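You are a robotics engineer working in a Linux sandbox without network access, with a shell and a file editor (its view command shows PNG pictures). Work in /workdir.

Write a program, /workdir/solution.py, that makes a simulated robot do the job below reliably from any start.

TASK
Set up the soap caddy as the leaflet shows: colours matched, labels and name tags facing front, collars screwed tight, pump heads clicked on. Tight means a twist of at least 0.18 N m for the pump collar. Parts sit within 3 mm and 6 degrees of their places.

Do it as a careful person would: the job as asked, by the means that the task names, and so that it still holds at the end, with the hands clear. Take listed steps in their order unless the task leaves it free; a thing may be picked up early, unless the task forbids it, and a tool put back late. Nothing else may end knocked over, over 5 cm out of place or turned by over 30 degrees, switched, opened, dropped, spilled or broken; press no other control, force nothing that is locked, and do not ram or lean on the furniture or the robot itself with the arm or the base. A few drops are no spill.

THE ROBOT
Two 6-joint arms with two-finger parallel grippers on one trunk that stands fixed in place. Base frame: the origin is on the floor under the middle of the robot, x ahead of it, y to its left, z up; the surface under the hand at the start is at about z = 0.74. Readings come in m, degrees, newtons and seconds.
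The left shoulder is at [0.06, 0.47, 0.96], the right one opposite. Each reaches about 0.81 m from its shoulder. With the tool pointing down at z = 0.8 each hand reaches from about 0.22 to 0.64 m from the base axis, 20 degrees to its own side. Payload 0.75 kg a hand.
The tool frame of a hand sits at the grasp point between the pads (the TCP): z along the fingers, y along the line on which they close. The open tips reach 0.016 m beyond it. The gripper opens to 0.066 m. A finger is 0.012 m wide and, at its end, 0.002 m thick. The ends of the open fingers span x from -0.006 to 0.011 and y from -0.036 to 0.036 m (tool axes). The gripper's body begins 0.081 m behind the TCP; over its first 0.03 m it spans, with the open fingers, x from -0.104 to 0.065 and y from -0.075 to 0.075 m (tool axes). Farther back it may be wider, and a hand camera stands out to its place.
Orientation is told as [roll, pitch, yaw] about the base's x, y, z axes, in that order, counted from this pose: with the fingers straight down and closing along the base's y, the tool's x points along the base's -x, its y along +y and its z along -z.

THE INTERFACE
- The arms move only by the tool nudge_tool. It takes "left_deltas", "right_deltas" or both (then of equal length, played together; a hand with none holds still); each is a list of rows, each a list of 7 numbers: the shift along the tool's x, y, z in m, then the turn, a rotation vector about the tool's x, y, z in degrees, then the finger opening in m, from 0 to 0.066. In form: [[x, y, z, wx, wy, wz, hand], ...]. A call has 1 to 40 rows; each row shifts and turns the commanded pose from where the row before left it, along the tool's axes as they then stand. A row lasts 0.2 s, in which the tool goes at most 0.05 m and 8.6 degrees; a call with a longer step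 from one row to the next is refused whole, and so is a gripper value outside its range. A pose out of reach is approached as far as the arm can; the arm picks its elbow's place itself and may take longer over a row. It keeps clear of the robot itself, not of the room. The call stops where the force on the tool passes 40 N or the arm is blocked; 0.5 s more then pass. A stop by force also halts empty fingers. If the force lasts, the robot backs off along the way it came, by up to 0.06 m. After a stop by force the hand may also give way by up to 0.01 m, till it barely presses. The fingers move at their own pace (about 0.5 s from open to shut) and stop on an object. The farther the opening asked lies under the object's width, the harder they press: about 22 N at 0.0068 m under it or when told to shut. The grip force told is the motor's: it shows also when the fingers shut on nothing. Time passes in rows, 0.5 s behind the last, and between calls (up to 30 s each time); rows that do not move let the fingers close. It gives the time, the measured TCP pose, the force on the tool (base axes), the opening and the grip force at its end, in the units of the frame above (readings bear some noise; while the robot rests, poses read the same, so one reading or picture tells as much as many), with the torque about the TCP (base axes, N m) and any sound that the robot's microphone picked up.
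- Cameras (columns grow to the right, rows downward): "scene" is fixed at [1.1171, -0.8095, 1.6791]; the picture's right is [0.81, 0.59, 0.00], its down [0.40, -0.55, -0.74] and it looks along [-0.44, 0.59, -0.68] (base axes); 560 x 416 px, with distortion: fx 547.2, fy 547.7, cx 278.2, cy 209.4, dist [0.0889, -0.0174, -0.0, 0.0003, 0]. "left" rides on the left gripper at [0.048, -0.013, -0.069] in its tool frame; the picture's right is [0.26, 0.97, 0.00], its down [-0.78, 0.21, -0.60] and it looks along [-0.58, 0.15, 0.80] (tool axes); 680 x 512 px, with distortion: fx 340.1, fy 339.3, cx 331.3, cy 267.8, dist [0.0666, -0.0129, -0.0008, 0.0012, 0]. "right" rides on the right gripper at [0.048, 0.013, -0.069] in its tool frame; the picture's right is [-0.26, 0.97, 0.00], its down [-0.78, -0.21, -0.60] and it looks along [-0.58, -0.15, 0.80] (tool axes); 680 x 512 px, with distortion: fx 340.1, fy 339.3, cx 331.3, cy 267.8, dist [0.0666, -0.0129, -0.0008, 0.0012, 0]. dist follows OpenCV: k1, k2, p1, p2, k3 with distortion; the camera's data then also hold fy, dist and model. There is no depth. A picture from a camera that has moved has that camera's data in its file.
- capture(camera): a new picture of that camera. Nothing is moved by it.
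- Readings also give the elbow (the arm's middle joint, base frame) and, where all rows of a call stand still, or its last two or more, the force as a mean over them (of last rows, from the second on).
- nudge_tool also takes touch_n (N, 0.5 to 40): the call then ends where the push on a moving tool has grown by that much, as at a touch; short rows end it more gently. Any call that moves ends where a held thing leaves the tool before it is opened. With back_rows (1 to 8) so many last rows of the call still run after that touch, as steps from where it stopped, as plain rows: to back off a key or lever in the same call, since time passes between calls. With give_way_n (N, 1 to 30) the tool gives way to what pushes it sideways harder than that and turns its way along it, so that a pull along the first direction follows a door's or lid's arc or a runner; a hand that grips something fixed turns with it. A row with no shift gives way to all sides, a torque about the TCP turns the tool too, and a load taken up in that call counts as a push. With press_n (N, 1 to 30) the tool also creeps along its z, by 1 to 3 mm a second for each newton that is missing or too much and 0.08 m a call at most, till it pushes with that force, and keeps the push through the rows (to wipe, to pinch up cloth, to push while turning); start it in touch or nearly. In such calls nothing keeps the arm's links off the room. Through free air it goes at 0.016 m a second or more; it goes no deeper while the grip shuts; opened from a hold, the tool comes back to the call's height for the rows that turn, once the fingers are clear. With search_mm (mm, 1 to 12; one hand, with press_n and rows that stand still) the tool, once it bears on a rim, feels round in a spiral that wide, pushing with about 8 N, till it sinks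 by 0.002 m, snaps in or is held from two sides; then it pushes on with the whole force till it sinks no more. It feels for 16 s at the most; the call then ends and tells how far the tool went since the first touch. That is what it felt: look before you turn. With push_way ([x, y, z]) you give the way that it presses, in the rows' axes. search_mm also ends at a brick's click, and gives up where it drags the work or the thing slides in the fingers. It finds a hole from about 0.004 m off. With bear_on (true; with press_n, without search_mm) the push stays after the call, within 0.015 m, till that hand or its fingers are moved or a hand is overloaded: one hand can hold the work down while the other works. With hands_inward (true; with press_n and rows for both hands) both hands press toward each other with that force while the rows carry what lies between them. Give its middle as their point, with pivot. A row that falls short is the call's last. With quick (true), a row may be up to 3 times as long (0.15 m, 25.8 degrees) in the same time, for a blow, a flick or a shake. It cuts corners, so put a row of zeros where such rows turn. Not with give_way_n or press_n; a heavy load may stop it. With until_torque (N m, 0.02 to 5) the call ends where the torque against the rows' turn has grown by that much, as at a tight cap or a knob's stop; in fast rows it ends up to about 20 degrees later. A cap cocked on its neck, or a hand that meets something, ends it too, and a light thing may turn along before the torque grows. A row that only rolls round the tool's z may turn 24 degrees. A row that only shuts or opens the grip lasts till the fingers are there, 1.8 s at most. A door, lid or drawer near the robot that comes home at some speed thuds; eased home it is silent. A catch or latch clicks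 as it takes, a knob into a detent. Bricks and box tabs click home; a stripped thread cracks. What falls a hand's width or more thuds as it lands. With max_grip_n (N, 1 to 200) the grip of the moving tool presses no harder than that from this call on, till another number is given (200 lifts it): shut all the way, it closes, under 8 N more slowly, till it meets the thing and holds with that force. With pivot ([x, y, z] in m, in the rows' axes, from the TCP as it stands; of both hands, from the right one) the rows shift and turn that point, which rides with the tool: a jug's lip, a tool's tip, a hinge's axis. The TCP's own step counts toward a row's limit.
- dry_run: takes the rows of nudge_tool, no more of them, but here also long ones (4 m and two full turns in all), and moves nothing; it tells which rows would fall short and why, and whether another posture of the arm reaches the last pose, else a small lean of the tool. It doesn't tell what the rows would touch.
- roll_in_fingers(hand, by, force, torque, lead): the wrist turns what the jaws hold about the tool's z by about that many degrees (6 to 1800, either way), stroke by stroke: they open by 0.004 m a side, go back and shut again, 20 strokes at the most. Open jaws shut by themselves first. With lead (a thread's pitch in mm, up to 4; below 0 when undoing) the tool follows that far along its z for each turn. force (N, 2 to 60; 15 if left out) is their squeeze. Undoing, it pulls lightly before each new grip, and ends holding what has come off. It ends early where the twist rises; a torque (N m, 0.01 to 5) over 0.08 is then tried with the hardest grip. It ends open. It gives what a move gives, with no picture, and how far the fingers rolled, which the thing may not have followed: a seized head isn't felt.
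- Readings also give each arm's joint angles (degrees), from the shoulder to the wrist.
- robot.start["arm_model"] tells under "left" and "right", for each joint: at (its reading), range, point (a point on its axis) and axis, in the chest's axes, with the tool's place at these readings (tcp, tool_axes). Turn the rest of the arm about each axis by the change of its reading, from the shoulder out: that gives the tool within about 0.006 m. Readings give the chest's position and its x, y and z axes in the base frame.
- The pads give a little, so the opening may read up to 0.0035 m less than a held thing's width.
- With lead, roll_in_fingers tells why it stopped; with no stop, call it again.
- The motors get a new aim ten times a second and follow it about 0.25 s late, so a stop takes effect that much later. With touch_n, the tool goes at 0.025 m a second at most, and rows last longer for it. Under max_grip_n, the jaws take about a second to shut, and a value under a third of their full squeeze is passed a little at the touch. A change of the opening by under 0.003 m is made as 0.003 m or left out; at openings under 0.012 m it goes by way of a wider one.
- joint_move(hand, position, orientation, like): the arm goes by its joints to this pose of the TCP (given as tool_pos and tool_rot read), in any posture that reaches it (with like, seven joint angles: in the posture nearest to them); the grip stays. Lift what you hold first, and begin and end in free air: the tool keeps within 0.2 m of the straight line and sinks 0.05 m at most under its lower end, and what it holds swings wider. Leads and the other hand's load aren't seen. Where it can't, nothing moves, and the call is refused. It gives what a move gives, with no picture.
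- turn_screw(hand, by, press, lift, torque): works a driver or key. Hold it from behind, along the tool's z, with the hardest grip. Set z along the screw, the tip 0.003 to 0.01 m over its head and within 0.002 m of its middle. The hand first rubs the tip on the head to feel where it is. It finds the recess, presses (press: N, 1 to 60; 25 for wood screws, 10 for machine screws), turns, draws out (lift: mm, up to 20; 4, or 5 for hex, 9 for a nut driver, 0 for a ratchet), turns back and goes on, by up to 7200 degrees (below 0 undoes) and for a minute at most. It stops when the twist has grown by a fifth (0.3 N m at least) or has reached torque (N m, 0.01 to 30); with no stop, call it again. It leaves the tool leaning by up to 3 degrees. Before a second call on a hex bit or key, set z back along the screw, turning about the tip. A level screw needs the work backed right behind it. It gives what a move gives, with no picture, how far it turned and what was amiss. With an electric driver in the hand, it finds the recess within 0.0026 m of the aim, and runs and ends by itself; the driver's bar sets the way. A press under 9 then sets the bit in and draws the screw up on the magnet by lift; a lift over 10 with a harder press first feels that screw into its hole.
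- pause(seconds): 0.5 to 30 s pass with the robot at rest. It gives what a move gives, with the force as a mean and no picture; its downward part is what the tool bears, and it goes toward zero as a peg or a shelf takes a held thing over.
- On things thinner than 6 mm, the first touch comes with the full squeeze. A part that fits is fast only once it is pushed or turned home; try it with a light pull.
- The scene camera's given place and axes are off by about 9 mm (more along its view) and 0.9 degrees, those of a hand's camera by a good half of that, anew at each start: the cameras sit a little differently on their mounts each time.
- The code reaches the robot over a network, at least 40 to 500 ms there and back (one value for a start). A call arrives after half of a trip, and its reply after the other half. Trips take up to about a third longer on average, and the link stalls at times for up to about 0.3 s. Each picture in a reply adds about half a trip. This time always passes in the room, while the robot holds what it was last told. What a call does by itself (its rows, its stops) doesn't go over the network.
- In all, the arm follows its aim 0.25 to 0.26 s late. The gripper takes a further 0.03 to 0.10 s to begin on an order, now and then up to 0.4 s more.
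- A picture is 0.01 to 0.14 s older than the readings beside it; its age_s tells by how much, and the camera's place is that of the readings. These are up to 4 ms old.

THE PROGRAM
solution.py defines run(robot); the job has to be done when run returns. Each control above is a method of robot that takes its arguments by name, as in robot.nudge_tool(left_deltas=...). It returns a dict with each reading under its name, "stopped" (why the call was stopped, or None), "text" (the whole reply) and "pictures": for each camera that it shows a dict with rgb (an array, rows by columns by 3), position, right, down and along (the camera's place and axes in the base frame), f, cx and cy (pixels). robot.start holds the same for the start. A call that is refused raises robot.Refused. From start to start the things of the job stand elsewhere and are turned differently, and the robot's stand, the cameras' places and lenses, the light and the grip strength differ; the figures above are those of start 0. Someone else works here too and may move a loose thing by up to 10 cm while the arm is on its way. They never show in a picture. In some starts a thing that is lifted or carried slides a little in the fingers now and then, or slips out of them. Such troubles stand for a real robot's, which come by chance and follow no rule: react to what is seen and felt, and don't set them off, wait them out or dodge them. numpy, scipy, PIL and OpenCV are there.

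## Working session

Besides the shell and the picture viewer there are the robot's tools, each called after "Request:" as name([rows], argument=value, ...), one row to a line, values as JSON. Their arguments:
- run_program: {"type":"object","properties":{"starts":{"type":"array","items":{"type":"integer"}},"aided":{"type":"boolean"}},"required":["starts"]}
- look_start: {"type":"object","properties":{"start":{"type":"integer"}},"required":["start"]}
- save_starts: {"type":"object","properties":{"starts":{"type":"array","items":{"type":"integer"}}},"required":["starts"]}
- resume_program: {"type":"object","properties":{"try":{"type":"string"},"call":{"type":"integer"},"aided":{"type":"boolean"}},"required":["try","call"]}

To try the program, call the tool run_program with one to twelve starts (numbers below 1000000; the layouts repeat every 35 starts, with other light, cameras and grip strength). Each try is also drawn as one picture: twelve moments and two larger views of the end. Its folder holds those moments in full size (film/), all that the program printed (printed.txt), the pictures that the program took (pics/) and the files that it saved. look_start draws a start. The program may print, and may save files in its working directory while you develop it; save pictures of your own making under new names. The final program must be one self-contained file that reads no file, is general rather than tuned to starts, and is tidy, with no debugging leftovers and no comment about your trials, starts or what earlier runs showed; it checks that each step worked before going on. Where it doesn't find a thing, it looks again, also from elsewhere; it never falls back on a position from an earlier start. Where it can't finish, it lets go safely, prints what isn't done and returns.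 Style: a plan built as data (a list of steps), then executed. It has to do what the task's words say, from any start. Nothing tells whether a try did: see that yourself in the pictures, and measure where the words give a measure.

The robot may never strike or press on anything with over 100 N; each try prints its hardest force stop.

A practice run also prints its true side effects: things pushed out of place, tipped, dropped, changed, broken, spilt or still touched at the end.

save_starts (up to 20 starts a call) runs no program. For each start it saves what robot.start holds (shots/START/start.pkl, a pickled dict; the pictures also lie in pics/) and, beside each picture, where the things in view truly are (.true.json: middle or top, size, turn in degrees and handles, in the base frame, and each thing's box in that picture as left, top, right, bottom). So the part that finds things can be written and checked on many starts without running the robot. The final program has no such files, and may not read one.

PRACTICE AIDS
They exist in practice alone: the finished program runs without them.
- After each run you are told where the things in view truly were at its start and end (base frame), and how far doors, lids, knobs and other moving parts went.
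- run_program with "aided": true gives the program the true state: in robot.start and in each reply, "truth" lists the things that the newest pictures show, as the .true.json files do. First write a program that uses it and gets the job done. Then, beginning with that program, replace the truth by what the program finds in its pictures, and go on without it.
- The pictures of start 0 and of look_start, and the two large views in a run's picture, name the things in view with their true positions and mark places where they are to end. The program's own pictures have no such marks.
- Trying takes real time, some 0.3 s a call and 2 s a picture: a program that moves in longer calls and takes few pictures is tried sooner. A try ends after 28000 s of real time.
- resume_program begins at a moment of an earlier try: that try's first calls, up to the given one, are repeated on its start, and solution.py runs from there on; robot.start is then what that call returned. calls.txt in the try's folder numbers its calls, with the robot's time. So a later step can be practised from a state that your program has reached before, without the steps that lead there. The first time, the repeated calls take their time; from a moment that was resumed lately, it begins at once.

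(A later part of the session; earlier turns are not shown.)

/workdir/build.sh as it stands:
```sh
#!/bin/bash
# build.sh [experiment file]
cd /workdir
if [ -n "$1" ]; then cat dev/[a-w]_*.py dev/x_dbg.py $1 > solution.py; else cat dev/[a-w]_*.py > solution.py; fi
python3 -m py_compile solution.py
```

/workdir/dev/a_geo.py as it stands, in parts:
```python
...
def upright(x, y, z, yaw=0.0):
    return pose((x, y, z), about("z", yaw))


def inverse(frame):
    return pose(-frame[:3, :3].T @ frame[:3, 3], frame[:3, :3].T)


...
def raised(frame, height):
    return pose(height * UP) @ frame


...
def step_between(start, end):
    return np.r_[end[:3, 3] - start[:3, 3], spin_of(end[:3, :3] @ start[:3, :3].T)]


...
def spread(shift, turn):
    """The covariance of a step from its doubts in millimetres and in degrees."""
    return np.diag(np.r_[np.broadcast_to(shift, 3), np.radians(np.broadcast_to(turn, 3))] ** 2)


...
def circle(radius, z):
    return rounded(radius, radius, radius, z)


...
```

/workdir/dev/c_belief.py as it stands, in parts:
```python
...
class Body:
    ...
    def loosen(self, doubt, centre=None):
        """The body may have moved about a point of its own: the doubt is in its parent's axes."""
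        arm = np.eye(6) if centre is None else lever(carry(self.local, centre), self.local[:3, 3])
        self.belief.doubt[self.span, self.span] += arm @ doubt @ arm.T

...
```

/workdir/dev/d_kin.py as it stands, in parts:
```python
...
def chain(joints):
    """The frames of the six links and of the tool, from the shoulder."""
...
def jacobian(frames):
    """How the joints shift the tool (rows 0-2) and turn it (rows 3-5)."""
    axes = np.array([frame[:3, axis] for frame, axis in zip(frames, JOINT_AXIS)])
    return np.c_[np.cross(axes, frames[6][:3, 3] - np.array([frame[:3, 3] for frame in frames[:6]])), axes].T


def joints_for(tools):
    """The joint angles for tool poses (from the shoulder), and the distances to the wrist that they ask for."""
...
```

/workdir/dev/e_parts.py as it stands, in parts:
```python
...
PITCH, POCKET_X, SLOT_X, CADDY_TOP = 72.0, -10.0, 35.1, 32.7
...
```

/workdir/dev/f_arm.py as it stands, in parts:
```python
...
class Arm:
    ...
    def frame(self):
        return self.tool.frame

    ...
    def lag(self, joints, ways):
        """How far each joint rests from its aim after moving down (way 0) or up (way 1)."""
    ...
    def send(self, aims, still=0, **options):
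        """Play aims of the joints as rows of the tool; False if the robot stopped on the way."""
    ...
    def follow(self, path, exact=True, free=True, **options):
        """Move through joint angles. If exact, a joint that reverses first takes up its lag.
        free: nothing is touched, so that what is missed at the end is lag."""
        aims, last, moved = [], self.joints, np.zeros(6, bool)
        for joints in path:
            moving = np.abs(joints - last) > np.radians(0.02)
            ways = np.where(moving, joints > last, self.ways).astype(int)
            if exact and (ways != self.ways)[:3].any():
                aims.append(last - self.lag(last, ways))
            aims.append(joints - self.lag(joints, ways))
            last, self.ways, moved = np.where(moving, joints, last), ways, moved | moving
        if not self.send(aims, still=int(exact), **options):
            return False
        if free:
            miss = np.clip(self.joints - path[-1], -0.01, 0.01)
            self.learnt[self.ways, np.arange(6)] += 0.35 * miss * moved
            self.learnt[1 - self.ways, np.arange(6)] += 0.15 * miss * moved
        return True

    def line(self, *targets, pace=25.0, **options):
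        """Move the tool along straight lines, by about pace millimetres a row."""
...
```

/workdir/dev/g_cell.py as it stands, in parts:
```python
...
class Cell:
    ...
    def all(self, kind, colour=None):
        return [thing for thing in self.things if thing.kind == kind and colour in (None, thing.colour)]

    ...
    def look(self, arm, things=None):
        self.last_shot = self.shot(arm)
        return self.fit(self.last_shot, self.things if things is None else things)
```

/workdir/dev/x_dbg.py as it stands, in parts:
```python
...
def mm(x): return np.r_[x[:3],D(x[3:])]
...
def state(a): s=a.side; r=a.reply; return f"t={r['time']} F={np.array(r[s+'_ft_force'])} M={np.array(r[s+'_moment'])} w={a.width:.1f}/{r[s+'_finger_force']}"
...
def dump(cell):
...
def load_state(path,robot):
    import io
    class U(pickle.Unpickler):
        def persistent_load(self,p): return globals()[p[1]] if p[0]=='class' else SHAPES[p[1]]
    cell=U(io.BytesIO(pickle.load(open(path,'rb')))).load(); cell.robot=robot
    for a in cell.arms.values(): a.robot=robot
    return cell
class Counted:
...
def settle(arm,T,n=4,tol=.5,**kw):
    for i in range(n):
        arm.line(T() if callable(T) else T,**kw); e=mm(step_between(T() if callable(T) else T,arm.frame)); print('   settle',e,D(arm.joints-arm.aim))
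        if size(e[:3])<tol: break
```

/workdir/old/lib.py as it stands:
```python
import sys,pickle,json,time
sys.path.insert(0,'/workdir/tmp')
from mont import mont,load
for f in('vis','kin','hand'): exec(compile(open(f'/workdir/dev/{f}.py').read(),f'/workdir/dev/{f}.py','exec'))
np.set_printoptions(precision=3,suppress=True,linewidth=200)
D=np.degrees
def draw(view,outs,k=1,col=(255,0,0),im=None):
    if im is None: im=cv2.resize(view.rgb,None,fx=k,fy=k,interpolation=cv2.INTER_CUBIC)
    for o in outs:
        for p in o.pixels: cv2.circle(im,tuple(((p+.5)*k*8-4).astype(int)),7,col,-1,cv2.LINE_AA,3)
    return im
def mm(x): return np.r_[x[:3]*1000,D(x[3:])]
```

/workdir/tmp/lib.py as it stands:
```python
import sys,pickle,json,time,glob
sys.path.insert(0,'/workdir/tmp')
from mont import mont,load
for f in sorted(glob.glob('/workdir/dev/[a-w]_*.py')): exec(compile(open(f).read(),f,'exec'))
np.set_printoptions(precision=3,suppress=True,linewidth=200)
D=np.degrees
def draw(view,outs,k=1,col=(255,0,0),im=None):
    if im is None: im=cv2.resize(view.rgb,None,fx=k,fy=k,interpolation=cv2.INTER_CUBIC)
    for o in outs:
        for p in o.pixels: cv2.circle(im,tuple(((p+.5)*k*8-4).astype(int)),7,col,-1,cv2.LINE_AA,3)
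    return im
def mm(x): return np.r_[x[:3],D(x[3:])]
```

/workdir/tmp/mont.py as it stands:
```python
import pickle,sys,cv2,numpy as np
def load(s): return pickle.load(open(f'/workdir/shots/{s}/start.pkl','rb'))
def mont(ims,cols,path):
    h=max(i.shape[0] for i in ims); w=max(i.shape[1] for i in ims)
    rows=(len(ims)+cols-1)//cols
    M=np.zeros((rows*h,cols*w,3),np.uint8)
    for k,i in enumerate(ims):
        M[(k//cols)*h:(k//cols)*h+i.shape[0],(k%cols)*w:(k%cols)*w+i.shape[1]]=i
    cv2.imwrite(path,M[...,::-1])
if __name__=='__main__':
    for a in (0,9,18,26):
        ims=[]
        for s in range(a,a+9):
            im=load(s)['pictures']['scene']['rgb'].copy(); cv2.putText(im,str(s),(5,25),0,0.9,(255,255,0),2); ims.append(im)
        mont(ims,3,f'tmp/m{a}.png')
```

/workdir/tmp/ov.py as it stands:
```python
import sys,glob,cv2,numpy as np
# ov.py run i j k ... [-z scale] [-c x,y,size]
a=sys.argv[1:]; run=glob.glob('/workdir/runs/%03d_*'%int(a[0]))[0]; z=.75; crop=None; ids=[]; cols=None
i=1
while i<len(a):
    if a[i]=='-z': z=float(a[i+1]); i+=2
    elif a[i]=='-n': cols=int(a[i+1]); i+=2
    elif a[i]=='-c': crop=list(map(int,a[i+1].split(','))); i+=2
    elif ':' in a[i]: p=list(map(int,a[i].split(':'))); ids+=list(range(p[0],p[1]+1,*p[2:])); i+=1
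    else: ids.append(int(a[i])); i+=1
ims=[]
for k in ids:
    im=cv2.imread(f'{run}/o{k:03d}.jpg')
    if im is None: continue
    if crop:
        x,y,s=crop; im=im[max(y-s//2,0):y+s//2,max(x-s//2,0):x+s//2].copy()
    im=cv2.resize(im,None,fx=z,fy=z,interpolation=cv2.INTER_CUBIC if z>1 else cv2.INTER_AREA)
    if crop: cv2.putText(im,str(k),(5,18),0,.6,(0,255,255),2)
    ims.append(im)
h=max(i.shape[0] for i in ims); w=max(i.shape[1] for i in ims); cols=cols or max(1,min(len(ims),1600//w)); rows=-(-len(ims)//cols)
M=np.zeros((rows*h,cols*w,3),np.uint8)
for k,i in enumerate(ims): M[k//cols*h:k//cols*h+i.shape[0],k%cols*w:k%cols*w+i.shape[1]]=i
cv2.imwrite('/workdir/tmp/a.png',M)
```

Request:
run_program(starts=[7], aided=true)

```text
start 7: the program ran to its end; ended at 96 s after 73 calls; force stops 0; side effects: none; picture: runs/010_start7/film.png
truly, at the start (base frame, m): square pump bottle middle [0.429, -0.317, 0.803], turned 98.0 degrees; name tag middle [0.524, -0.232, 0.762], turned 90.0 degrees; dip tube pump middle [0.41, 0.191, 0.819], turned 90.0 degrees; lock clip middle [0.605, -0.403, 0.75], turned 90.0 degrees; square pump bottle middle [0.429, -0.232, 0.803], turned 84.0 degrees; name tag middle [0.523, -0.402, 0.762], turned 90.0 degrees; dip tube pump middle [0.41, 0.263, 0.819], turned 90.0 degrees; lock clip middle [0.606, -0.318, 0.75], turned 90.0 degrees; square pump bottle middle [0.428, -0.402, 0.803], turned 94.0 degrees; name tag middle [0.524, -0.317, 0.762], turned 90.0 degrees; dip tube pump middle [0.411, 0.335, 0.819], turned 90.0 degrees; lock clip middle [0.606, -0.233, 0.75], turned 90.0 degrees; pump collar middle [0.507, 0.178, 0.752], turned 90.0 degrees; press-on pump head middle [0.6, 0.181, 0.754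], turned 105.0 degrees; pump collar middle [0.507, 0.263, 0.752], turned 90.0 degrees; press-on pump head middle [0.601, 0.26, 0.754], turned 80.0 degrees
truly, at the end (base frame, m): square pump bottle middle [0.429, -0.317, 0.803], turned 98.0 degrees; name tag middle [0.535, -0.087, 0.778], turned 90.0 degrees; dip tube pump middle [0.41, 0.191, 0.819], turned 90.0 degrees; lock clip middle [0.605, -0.403, 0.75], turned 90.0 degrees; square pump bottle middle [0.429, -0.232, 0.803], turned 84.0 degrees; name tag middle [0.523, -0.402, 0.762], turned 90.0 degrees; dip tube pump middle [0.41, 0.263, 0.819], turned 90.0 degrees; lock clip middle [0.606, -0.318, 0.75], turned 90.0 degrees; square pump bottle middle [0.428, -0.402, 0.803], turned 94.0 degrees; name tag middle [0.524, -0.317, 0.762], turned 90.0 degrees; dip tube pump middle [0.411, 0.335, 0.819], turned 90.0 degrees; lock clip middle [0.606, -0.233, 0.75], turned 90.0 degrees; pump collar middle [0.507, 0.178, 0.752], turned 90.0 degrees; press-on pump head middle [0.6, 0.181, 0.754], turned 105.0 degrees; pump collar middle [0.507, 0.263, 0.752], turned 90.0 degrees; press-on pump head middle [0.601, 0.26, 0.754], turned 80.0 degrees
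6  0.46 -0.34]
   settle [ 0.6  -0.18 -0.36 -0.1  -0.21 -0.03] [-0.03  2.28 -0.19 -0.14  0.31  0.04]
   look 19 over tool [-0.07  0.38  0.17  0.12  0.01  0.02] teal tag:0.98 0.1s
   settle [-0.2   1.16  2.01  0.37 -0.03  0.36] [-0.05  0.41  0.73  0.09  0.08 -0.03]
   settle [-0.3   1.01  1.35  0.34  0.07 -0.01] [-0.04  0.46  0.58  0.43 -0.06 -0.22]
   settle [ 0.71 -0.31  0.54 -0.1  -0.22 -0.04] [-0.03  0.54  0.56 -0.04 -0.04 -0.03]
   look 20 over tool [-0.38 -0.01  0.1   0.01  0.07 -0.06] teal tag:0.95 0.1s
rel [ 0.38 -0.53  3.41 -0.01 -0.18 -0.15]
SAVED s1 call 54
1 [-0.45  0.74  0.15 -0.04  0.18  0.13] t=77.1 F=[-4.2 -4.3  1. ] M=[-0.08  0.02 -0.02] w=42.8/27.1
   look 21 in1 tool [ 0.33  0.35  0.2   0.08 -0.08  0.05] teal tag:0.97 0.1s
rel [ 0.02  0.95  1.12 -0.21 -0.36  0.16]
-2 [-0.38 -0.86 -1.14 -0.1   0.05  0.15] t=79.3 F=[0.8 1.2 1.1] M=[-0.13  0.04 -0.04] w=42.8/26.8
   look 22 in-2 tool [ 0.05  0.08 -0.03  0.04  0.   -0.02] teal tag:0.98 0.1s
rel [-0.31 -0.8  -3.34  0.12 -0.14  0.09]
-5 [ 0.05 -0.39  0.45  0.01  0.01  0.02] t=81.1 F=[-5.5 -4.8  2.1] M=[ 0.12 -0.1   0.03] w=42.8/27.0
   look 23 in-5 tool [-0.05  0.06  0.1   0.01  0.03  0.01] teal tag:0.97 0.1s
rel [ 0.   -0.34 -4.55  0.13 -0.03 -0.  ]
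-8 [ 0.13  0.4   0.62  0.16 -0.1  -0.15] t=83.0 F=[-3.6 -3.3  1.8] M=[-0.08  0.17 -0.07] w=42.8/27.2
   look 24 in-8 tool [ 0.03 -0.05  0.23 -0.01 -0.    0.  ] teal tag:0.97 0.1s
rel [ 0.26  0.41 -7.14  0.18 -0.15 -0.17]
-12 [ 0.19  0.19 -0.01 -0.16  0.07  0.12] t=85.1 F=[-4.7 -4.6  0.9] M=[-0.1   0.05 -0.04] w=42.8/27.0
   look 25 in-12 tool [ 0.01  0.07 -0.12  0.02  0.01 -0.01] teal tag:0.97 0.1s
rel [  0.14   0.11 -12.21  -0.18   0.05   0.15]
-16 [-0.05 -0.33  0.69 -0.12 -0.15  0.07] t=87.3 F=[-3.  -1.4  4.4] M=[ 0.11 -0.05  0.01] w=42.8/27.2
   look 26 in-16 tool [ 0.01  0.2   0.2   0.06  0.   -0.  ] teal tag:0.97 0.1s
rel [  0.14  -0.12 -15.03   0.01  -0.23  -0.04]
-20 [ 0.4   0.13  4.9   0.11 -0.01 -0.25] t=89.5 F=[-6.7 -5.3  6.7] M=[-0.07  0.15 -0.09] w=42.8/27.1
   look 27 in-20 tool [-0.07  0.09 -0.03  0.04  0.02 -0.  ] teal tag:0.97 0.1s
rel [  0.34   0.26 -15.14   0.15   0.    -0.17]
-24 [ 0.81  0.12  8.36  0.32 -0.28 -0.48] t=92.5 F=[-4.1 -2.8 13.6] M=[ 0.07  0.15 -0.05] w=42.8/27.0
   look 28 in-24 tool [-0.04 -0.07 -0.   -0.02 -0.    0.01] teal tag:0.96 0.1s
rel [  0.67   0.11 -15.64   0.36   0.16  -0.28]
   look 29 after tool [ 0.24 -0.04  0.35  0.   -0.07 -0.05]  0.1s
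rel [ -1.72  -0.97 -24.34  -1.87   0.54   0.28]
SAVED s2 call 73
```

```bash
cd /workdir/runs/010_start7 && sed -n 13,46p printed.txt | cut -c1-200;python3 /workdir/tmp/ov.py 10 15 17 20 22 28 29
```

```text
SAVED s0 call 22
   look 11 hover tool [-1.58  1.31  0.33  0.1   0.07  0.2 ]  0.2s
   settle [ 0.39  1.35  1.82 -0.01 -0.13 -0.02] [ 0.19  0.31 -0.16  0.26  0.59 -0.13]
   settle [-0.06  0.97  0.17 -0.05 -0.14 -0.03] [ 0.25  0.39 -0.06 -0.41  0.43  0.48]
   settle [-0.14  0.87 -0.12 -0.07 -0.11 -0.04] [ 0.3   1.88 -0.06 -0.52  0.42  0.62]
   look 12 hover tool [-0.06  0.35 -0.08  0.05 -0.02 -0.06]  0.1s
   settle [-0.45  0.28 -0.62 -0.08  0.12 -0.13] [ 0.28  0.49 -0.12 -0.37  0.59  0.58]
   settle [-0.53  0.25 -0.81 -0.09  0.14 -0.09] [ 0.3   1.98 -0.14 -0.36  0.64  0.6 ]
   settle [-0.34  0.32 -1.05  0.1  -0.02  0.13] [ 0.27  1.96  0.06 -0.29  0.23  0.41]
   look 13 hover tool [-0.04  0.03  0.12 -0.06  0.    0.05]  0.1s
   settle [ 2.77 -0.8   1.52  0.08 -0.51 -0.25] [ 0.11  0.43  0.62 -0.24  0.22  0.37]
   settle [-1.58  0.36 -0.84  0.04  0.24  0.46] [-0.03  0.38  0.2   0.03 -0.3  -0.19]
   settle [ 0.87 -0.07  0.79 -0.06 -0.09 -0.2 ] [-0.05  0.47  0.56 -0.05 -0.    0.26]
   look 14 hover tool [-0.21  0.17 -0.15  0.   -0.01  0.02]  0.1s
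   settle [ 0.93  0.01  1.25  0.07 -0.22  0.13] [ 0.16  0.34 -0.    0.02  0.22 -0.05]
   settle [-0.75 -1.13 -0.6  -0.14  0.19 -0.05] [-0.11  0.39  0.13 -0.26 -0.03 -0.02]
   look 15 at tool [-0.12  0.05 -0.19 -0.   -0.03 -0.02]  0.1s
t=60.5 F=[-1.5 -1.6  2.8] M=[ 0.13 -0.12  0.03] w=42.8/27.0
t=61.5 F=[-2.1 -0.9  3. ] M=[ 0.1  -0.11  0.06] w=42.8/27.2
   look 16 gripped tool [-0.07  0.03 -0.05 -0.    0.02 -0.03] teal tag:0.94 0.1s
t=64.0 F=[ 1.6  0.1 -3. ] M=[ 0.04 -0.09  0.03] w=42.8/27.5
   look 17 lifted tool [ 0.16  0.01  0.21  0.02 -0.02  0.01] teal tag:0.95 0.1s
[ 1.32 -0.43 -0.92  0.24 -0.38  0.17]
   look 18 over tool [ 0.62  0.61 -0.74  0.18  0.15  0.12] teal tag:0.95 0.1s
   settle [ 0.75  0.64  1.34  0.1  -0.02  0.16] [-0.07  0.73 -0.41  0.26  0.46 -0.34]
   settle [ 0.6  -0.18 -0.36 -0.1  -0.21 -0.03] [-0.03  2.28 -0.19 -0.14  0.31  0.04]
   look 19 over tool [-0.07  0.38  0.17  0.12  0.01  0.02] teal tag:0.98 0.1s
   settle [-0.2   1.16  2.01  0.37 -0.03  0.36] [-0.05  0.41  0.73  0.09  0.08 -0.03]
   settle [-0.3   1.01  1.35  0.34  0.07 -0.01] [-0.04  0.46  0.58  0.43 -0.06 -0.22]
   settle [ 0.71 -0.31  0.54 -0.1  -0.22 -0.04] [-0.03  0.54  0.56 -0.04 -0.04 -0.03]
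   look 20 over tool [-0.38 -0.01  0.1   0.01  0.07 -0.06] teal tag:0.95 0.1s
rel [ 0.38 -0.53  3.41 -0.01 -0.18 -0.15]
SAVED s1 call 54
1 [-0.45  0.74  0.15 -0.04  0.18  0.13] t=77.1 F=[-4.2 -4.3  1. ] M=[-0.08  0.02 -0.02] w=42.8/27.1
```

View /workdir/tmp/a.png

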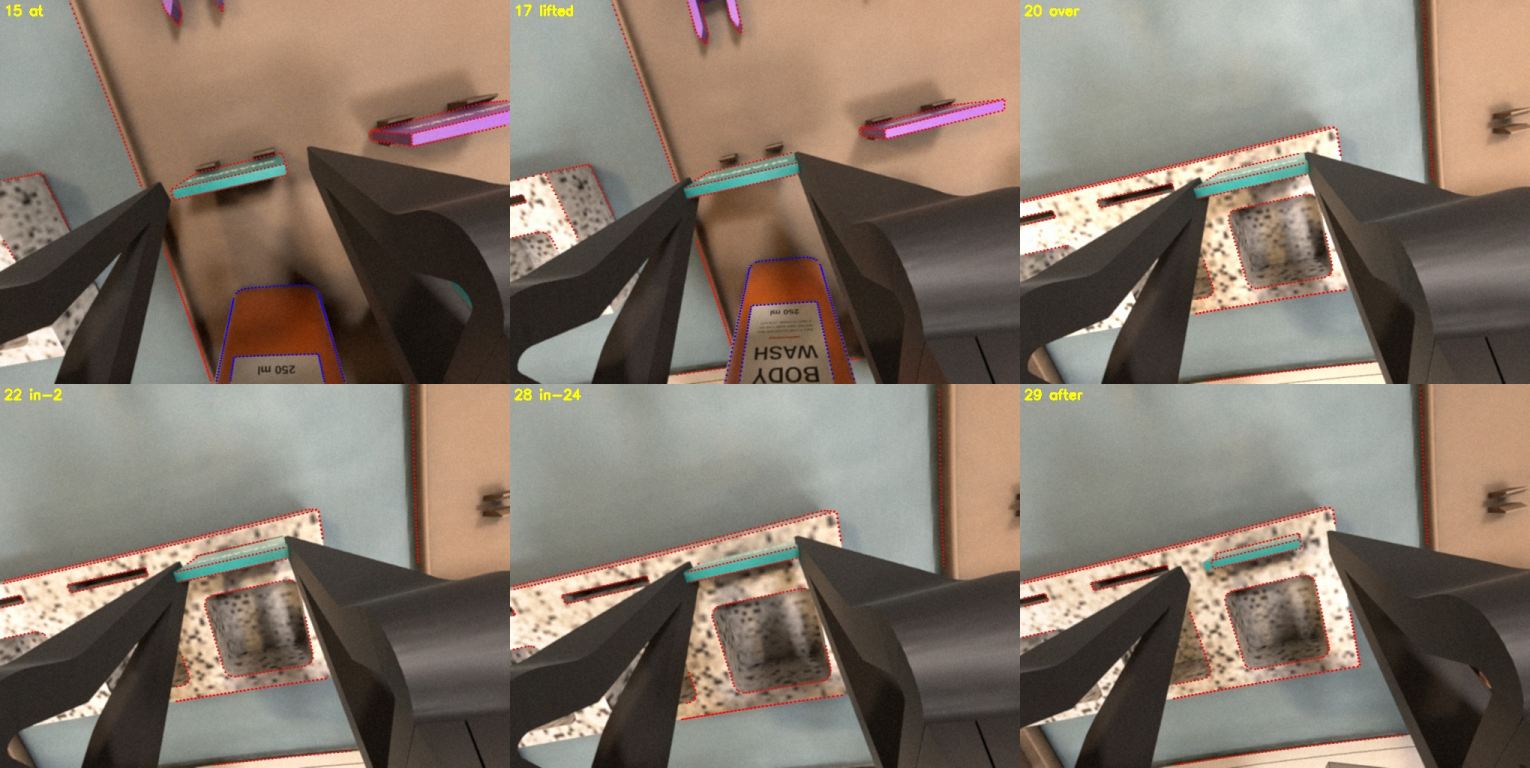

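```bash
cd /workdir && sed -i 's/+= 0.35 \* miss/+= 0.65 * miss/; s/+= 0.15 \* miss/+= 0.2 * miss/' dev/f_arm.py && cat > exp/e7.py <<'E'
def run(robot):
    robot=Counted(robot); cell=load_state('/workdir/runs/010_start7/s1.pkl',robot); R=cell.arms['right']
    caddy=cell.all('caddy')[0]; tag=R.held
    goal=lambda x,y,h,yaw=0: caddy.frame@upright(SLOT_X+x,-72+y,CADDY_TOP+h,yaw)@inverse(tag.local)
    rel=lambda: mm(step_between(upright(SLOT_X,-72,CADDY_TOP),inverse(caddy.frame)@tag.frame))
    for x,y,yaw in((3,0,0),(1.2,0,0),(-1.2,0,0),(2,0,0),(-2,0,0),(0,1.5,0),(0,-2.5,0),(0,0,3),(0,3.5,0)):
        print('OFFSET',x,y,yaw)
        settle(R,goal(x,y,6,yaw),1); settle(R,goal(x,y,3,yaw),2,.4); 
        for h in (-1,-5):
            R.line(goal(x,y,h,yaw),pace=2,free=False); print(h,rel(),state(R))
        tag.loosen(spread(.1,1),(0,0,30)); look(cell,R,'in'); print('    ',rel())
        R.line(raised(R.frame,8),pace=4,free=False)
E
./build.sh exp/e7.py
```

```text
(no output)
```

Request:
resume_program(try="010_start7", call=54)

```text
start 7: the program ran to its end; ended at 163 s after 63 calls; force stops 0; side effects: sc tag0 is still touched; picture: runs/011_start7/film.png
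truly, at the start (base frame, m): square pump bottle middle [0.429, -0.317, 0.803], turned 98.0 degrees; name tag middle [0.524, -0.232, 0.762], turned 90.0 degrees; dip tube pump middle [0.41, 0.191, 0.819], turned 90.0 degrees; lock clip middle [0.605, -0.403, 0.75], turned 90.0 degrees; square pump bottle middle [0.429, -0.232, 0.803], turned 84.0 degrees; name tag middle [0.523, -0.402, 0.762], turned 90.0 degrees; dip tube pump middle [0.41, 0.263, 0.819], turned 90.0 degrees; lock clip middle [0.606, -0.318, 0.75], turned 90.0 degrees; square pump bottle middle [0.428, -0.402, 0.803], turned 94.0 degrees; name tag middle [0.524, -0.317, 0.762], turned 90.0 degrees; dip tube pump middle [0.411, 0.335, 0.819], turned 90.0 degrees; lock clip middle [0.606, -0.233, 0.75], turned 90.0 degrees; pump collar middle [0.507, 0.178, 0.752], turned 90.0 degrees; press-on pump head middle [0.6, 0.181, 0.754], turned 105.0 degrees; pump collar middle [0.507, 0.263, 0.752], turned 90.0 degrees; press-on pump head middle [0.601, 0.26, 0.754], turned 80.0 degrees
truly, at the end (base frame, m): square pump bottle middle [0.429, -0.317, 0.803], turned 98.0 degrees; name tag middle [0.537, -0.083, 0.803], turned 90.0 degrees; dip tube pump middle [0.41, 0.191, 0.819], turned 90.0 degrees; lock clip middle [0.605, -0.403, 0.75], turned 90.0 degrees; square pump bottle middle [0.429, -0.232, 0.803], turned 84.0 degrees; name tag middle [0.523, -0.402, 0.762], turned 90.0 degrees; dip tube pump middle [0.41, 0.263, 0.819], turned 90.0 degrees; lock clip middle [0.606, -0.318, 0.75], turned 90.0 degrees; square pump bottle middle [0.428, -0.402, 0.803], turned 94.0 degrees; name tag middle [0.524, -0.317, 0.762], turned 90.0 degrees; dip tube pump middle [0.411, 0.335, 0.819], turned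 90.0 degrees; lock clip middle [0.606, -0.233, 0.75], turned 90.0 degrees; pump collar middle [0.507, 0.178, 0.752], turned 90.0 degrees; press-on pump head middle [0.6, 0.181, 0.754], turned 105.0 degrees; pump collar middle [0.507, 0.263, 0.752], turned 90.0 degrees; press-on pump head middle [0.601, 0.26, 0.754], turned 80.0 degrees
3] w=42.8/27.4
   look 5 in tool [-0.21  0.2  -0.31  0.05  0.01 -0.02] teal tag:0.97 0.1s
     [-0.84 -0.46 -4.95  0.29 -0.67 -0.26]
OFFSET 0 1.5 0
   settle [-1.12  0.75 -0.8   0.18  0.26 -0.21] [ 0.23  0.63  0.63 -0.02  0.    0.36]
   settle [-0.63  0.22 -0.28  0.22  0.1  -0.13] [0.21 0.51 0.28 0.27 0.1  0.43]
   settle [ 0.37 -0.98 -0.83 -0.36 -0.05 -0.05] [ 0.22  0.7   0.55 -0.1   0.16  0.48]
-1 [ 0.36  1.31  1.23  0.04 -0.1  -0.09] t=129.4 F=[-0.2  0.2  1. ] M=[-0.14  0.07 -0.02] w=42.8/27.0
-5 [ 0.05  0.27 -3.37 -0.2   0.11  0.01] t=131.2 F=[-1.8 -1.7  4.3] M=[-0.08  0.13 -0.04] w=42.8/27.3
   look 6 in tool [ 0.29  0.32  0.22  0.1  -0.04  0.02] teal tag:0.98 0.1s
     [ 0.3   0.53 -3.22 -0.27  0.16  0.05]
OFFSET 0 -2.5 0
   settle [ 0.19  0.67  0.1  -0.05 -0.13  0.06] [ 0.28  2.52 -0.   -0.29  0.22  0.5 ]
   settle [-0.09 -1.32 -3.17 -0.1   0.28 -0.16] [ 0.14  0.9   0.14 -0.12  0.15  0.1 ]
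   settle [ 1.32 -0.23 -0.53 -0.02  0.06  0.06] [-0.22  2.82  0.12  0.12  0.25  0.2 ]
-1 [ 0.11 -2.19  1.2   0.06 -0.11  0.11] t=139.2 F=[1.1 1.4 1.6] M=[-0.06  0.1  -0.05] w=42.8/27.0
-5 [-0.31 -1.82 -1.85  0.02 -0.08  0.13] t=141.0 F=[-0.9 -1.1  1.5] M=[-0.08  0.16 -0.03] w=42.8/26.5
   look 7 in tool [-0.09  0.08 -0.17  0.04  0.03 -0.01] teal tag:0.98 0.1s
     [-0.3  -1.78 -2.13  0.21 -0.27  0.07]
OFFSET 0 0 3
   settle [-0.36  0.37  1.68  0.13 -0.24  0.25] [ 0.21  0.49  0.75 -0.19 -0.18  0.21]
   settle [-0.87  0.33  0.84  0.2   0.08  0.03] [ 0.21  0.38  0.89  0.04 -0.04 -0.03]
   settle [ 1.28 -1.42 -0.27 -0.18 -0.09 -0.06] [ 0.08  0.55  0.69 -0.07  0.08 -0.03]
-1 [-0.97 -0.09 -0.19 -0.04  0.01  2.79] t=148.8 F=[-0.6  0.4  1.7] M=[-0.05  0.14 -0.05] w=42.8/27.2
-5 [-0.02 -0.02 -2.28 -0.07 -0.07  2.76] t=150.8 F=[-5.  -4.5  3.3] M=[ 0.03  0.01 -0.05] w=42.8/26.8
   look 8 in tool [-0.03  0.11 -0.02  0.08  0.04 -0.04] teal tag:0.98 0.1s
     [-0.09 -0.05 -2.43 -0.46 -0.04  2.89]
OFFSET 0 3.5 0
   settle [ 0.06 -0.04  1.2   0.01 -0.18  0.28] [-0.15  0.28  1.01 -0.08 -0.18 -0.22]
   settle [ 0.09  0.28  1.88  0.05 -0.14  0.17] [-0.14  0.14  1.01 -0.11 -0.16 -0.29]
   settle [ 0.06  0.74  0.89  0.09 -0.16  0.21] [-0.11  0.12  1.04 -0.13 -0.28 -0.35]
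-1 [-1.67  2.61 -1.83 -0.13  0.18 -0.35] t=158.8 F=[-5.  -4.6  4.8] M=[ 0.12 -0.04  0.05] w=42.8/27.0
-5 [ 0.02  4.07 -1.78 -0.13  0.01 -0.26] t=160.3 F=[-5.1 -4.8  4.9] M=[0.04 0.08 0.03] w=42.8/26.7
   look 9 in tool [ 0.11  0.05  0.24  0.01 -0.01  0.02] teal tag:0.97 0.1s
     [ 0.11  4.03 -1.6  -0.32  0.06 -0.31]
```

```bash
cd /workdir/runs/011_start7 && head -40 printed.txt | grep -v "look\|settle" | cut -c1-100
```

```text
OFFSET 3 0 0
-1 [ 1.72 -0.52 -0.81 -0.1   0.25  0.07] t=81.5 F=[-4.6 -4.6  3.3] M=[ 0.03  0.11 -0.02] w=42.8/26.9
-5 [ 2.81  0.21 -0.72  0.07 -0.03  0.07] t=83.1 F=[-3.2 -2.8  5.4] M=[-0.01  0.1  -0.02] w=42.8/26.0
     [ 3.24  0.69 -0.68  0.07 -0.15  0.08]
OFFSET 1.2 0 0
-1 [ 1.1   0.2   0.53  0.12 -0.03 -0.24] t=91.2 F=[0.8 0.7 1.4] M=[-0.05  0.13 -0.07] w=42.8/27.3
-5 [-0.21 -0.72 -4.09 -0.22  0.28  0.15] t=92.8 F=[-0.6 -1.1  1.6] M=[-0.11  0.05 -0.04] w=42.8/27.7
     [-0.   -0.37 -3.96 -0.13 -0.08  0.18]
OFFSET -1.2 0 0
-1 [ 0.07  1.71  1.57  0.44 -0.25 -0.05] t=101.0 F=[0.4 1.4 0.6] M=[-0.06  0.12 -0.09] w=42.8/26.9
-5 [-0.41  0.41 -4.27  0.39 -0.33 -0.17] t=102.8 F=[0.6 1.4 2.3] M=[-0.07  0.11 -0.02] w=42.8/27.5
     [-0.52  0.53 -4.33  0.33 -0.44 -0.18]
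OFFSET 2 0 0
-1 [ 2.33  1.42 -1.03  0.3  -0.04  0.07] t=110.3 F=[-0.5 -0.7  3.4] M=[ 0.    0.14 -0.05] w=42.8/27.
-5 [ 3.89  2.1  -1.59  0.51 -0.55  0.17] t=111.9 F=[1.5 2.9 9.5] M=[-0.04  0.1  -0.04] w=42.8/26.9
     [ 4.02  2.54 -1.26  0.44 -0.27  0.23]
OFFSET -2 0 0
-1 [-2.33  0.76 -0.07  0.23 -0.07 -0.23] t=119.8 F=[0.4 0.4 1.9] M=[-0.11  0.04  0.  ] w=42.8/26.9
-5 [-0.86 -0.68 -4.55  0.25 -0.19 -0.24] t=121.4 F=[0.6 0.6 1.5] M=[-0.05  0.06 -0.03] w=42.8/27.4
     [-0.84 -0.46 -4.95  0.29 -0.67 -0.26]
```

```bash
cd /workdir && cat > exp/e8.py <<'E'
def run(robot):
    robot=Counted(robot); cell=load_state('/workdir/runs/010_start7/s1.pkl',robot); R=cell.arms['right']
    R.line(raised(R.frame,40)); R.learnt*=0
    rng=np.random.default_rng(1); q0=R.joints.copy(); out=[]; ways=np.ones(6,int); d=np.zeros(6)
    for k in range(150):
        flip=(rng.random(6)<.25)|(d*(2*ways-1)>1.2); ways=np.where(flip,1-ways,ways)
        step=rng.choice([0,.05,.1,.2,.4],6)*(2*ways-1); d+=step
        aim=q0+np.radians(d)-R.lag(q0,ways); n=1 if k<75 else 4
        pre=q0+np.radians(d-step)-R.lag(q0,ways)
        R.send([pre]+[pre+(aim-pre)*(i+1)/n for i in range(n)],still=1)
        out.append((d.copy(),ways.copy(),step,D(R.joints-q0),D(aim-q0),R.reply['time']))
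    pickle.dump((q0,out),open('st.pkl','wb'))
E
./build.sh exp/e8.py
cat > tmp/t5.py <<'E'
from lib import *
q0,O=pickle.load(open(sorted(glob.glob('/workdir/runs/0*/st.pkl'))[-1],'rb'))
d,w,st,q,aim=[np.array([o[i] for o in O]) for i in range(5)]; print(D(q0),joints_for(chain(q0)[6])[1])
im=np.full((1200,1540,3),255,np.uint8)
for j in range(6):
    y0=100+200*j; cv2.line(im,(0,y0),(1540,y0),(200,200,200)); 
    for s in(-.5,.5): cv2.line(im,(0,int(y0+s*150)),(1540,int(y0+s*150)),(230,230,230))
    for k in range(len(d)):
        x=20+10*k; e=q[k,j]-d[k,j]; cv2.circle(im,(x,int(y0-150*e)),2+int(abs(st[k,j])*10),(255,0,0) if w[k,j] else (0,0,255),-1)
        if k: cv2.line(im,(x-10,int(y0-150*(q[k-1,j]-d[k-1,j]))),(x,int(y0-150*e)),(150,150,150))
    e=q[:,j]-d[:,j]; rev=np.r_[True,w[1:,j]!=w[:-1,j]]
    print(j,*[f'way{a} {e[w[:,j]==a].mean():.2f}+-{e[w[:,j]==a].std():.2f} (rev {e[(w[:,j]==a)&rev].mean():.2f})' for a in(0,1)])
cv2.imwrite('a.png',im)
E=q-d
for j in range(6):
    for a in(0,1): E[w[:,j]==a,j]-=E[w[:,j]==a,j].mean()
print(np.corrcoef(E.T).round(1)); J=jacobian(chain(q0)); print(np.array([mm(J@np.radians(e)) for e in E]).std(0))
E
```

```text
(no output)
```

Request:
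resume_program(try="010_start7", call=54)

```text
start 7: the program ran to its end; ended at 330 s after 151 calls; force stops 0; side effects: sc tag0 is still touched; picture: runs/012_start7/film.png
truly, at the start (base frame, m): square pump bottle middle [0.429, -0.317, 0.803], turned 98.0 degrees; name tag middle [0.524, -0.232, 0.762], turned 90.0 degrees; dip tube pump middle [0.41, 0.191, 0.819], turned 90.0 degrees; lock clip middle [0.605, -0.403, 0.75], turned 90.0 degrees; square pump bottle middle [0.429, -0.232, 0.803], turned 84.0 degrees; name tag middle [0.523, -0.402, 0.762], turned 90.0 degrees; dip tube pump middle [0.41, 0.263, 0.819], turned 90.0 degrees; lock clip middle [0.606, -0.318, 0.75], turned 90.0 degrees; square pump bottle middle [0.428, -0.402, 0.803], turned 94.0 degrees; name tag middle [0.524, -0.317, 0.762], turned 90.0 degrees; dip tube pump middle [0.411, 0.335, 0.819], turned 90.0 degrees; lock clip middle [0.606, -0.233, 0.75], turned 90.0 degrees; pump collar middle [0.507, 0.178, 0.752], turned 90.0 degrees; press-on pump head middle [0.6, 0.181, 0.754], turned 105.0 degrees; pump collar middle [0.507, 0.263, 0.752], turned 90.0 degrees; press-on pump head middle [0.601, 0.26, 0.754], turned 80.0 degrees
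truly, at the end (base frame, m): square pump bottle middle [0.429, -0.317, 0.803], turned 98.0 degrees; name tag middle [0.537, -0.091, 0.827], turned 89.0 degrees; dip tube pump middle [0.41, 0.191, 0.819], turned 90.0 degrees; lock clip middle [0.605, -0.403, 0.75], turned 90.0 degrees; square pump bottle middle [0.429, -0.232, 0.803], turned 84.0 degrees; name tag middle [0.523, -0.402, 0.762], turned 90.0 degrees; dip tube pump middle [0.41, 0.263, 0.819], turned 90.0 degrees; lock clip middle [0.606, -0.318, 0.75], turned 90.0 degrees; square pump bottle middle [0.428, -0.402, 0.803], turned 94.0 degrees; name tag middle [0.524, -0.317, 0.762], turned 90.0 degrees; dip tube pump middle [0.411, 0.335, 0.819], turned 90.0 degrees; lock clip middle [0.606, -0.233, 0.75], turned 90.0 degrees; pump collar middle [0.507, 0.178, 0.752], turned 90.0 degrees; press-on pump head middle [0.6, 0.181, 0.754], turned 105.0 degrees; pump collar middle [0.507, 0.263, 0.752], turned 90.0 degrees; press-on pump head middle [0.601, 0.26, 0.754], turned 80.0 degrees
```

```bash
cd /workdir/tmp && python3 t5.py
```

```text
[  43.721   49.984   52.551  -16.709   66.724 -132.908] 567.1238203826562
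0 way0 0.15+-0.09 (rev 0.12) way1 0.07+-0.11 (rev 0.07)
1 way0 0.29+-0.15 (rev 0.22) way1 0.24+-0.15 (rev 0.24)
2 way0 -0.51+-0.26 (rev -0.49) way1 0.00+-0.26 (rev 0.01)
3 way0 -0.05+-0.14 (rev -0.07) way1 -0.03+-0.13 (rev -0.02)
4 way0 0.08+-0.25 (rev 0.21) way1 0.20+-0.22 (rev 0.18)
5 way0 0.12+-0.17 (rev 0.10) way1 0.20+-0.18 (rev 0.13)
[[ 1.   0.1 -0.1 -0.5  0.1  0.6]
 [ 0.1  1.  -0.5 -0.   0.4  0. ]
 [-0.1 -0.5  1.  -0.  -0.8  0.1]
 [-0.5 -0.  -0.   1.   0.1 -0.5]
 [ 0.1  0.4 -0.8  0.1  1.  -0.1]
 [ 0.6  0.   0.1 -0.5 -0.1  1. ]]
[0.772 0.867 1.54  0.171 0.183 0.125]
```

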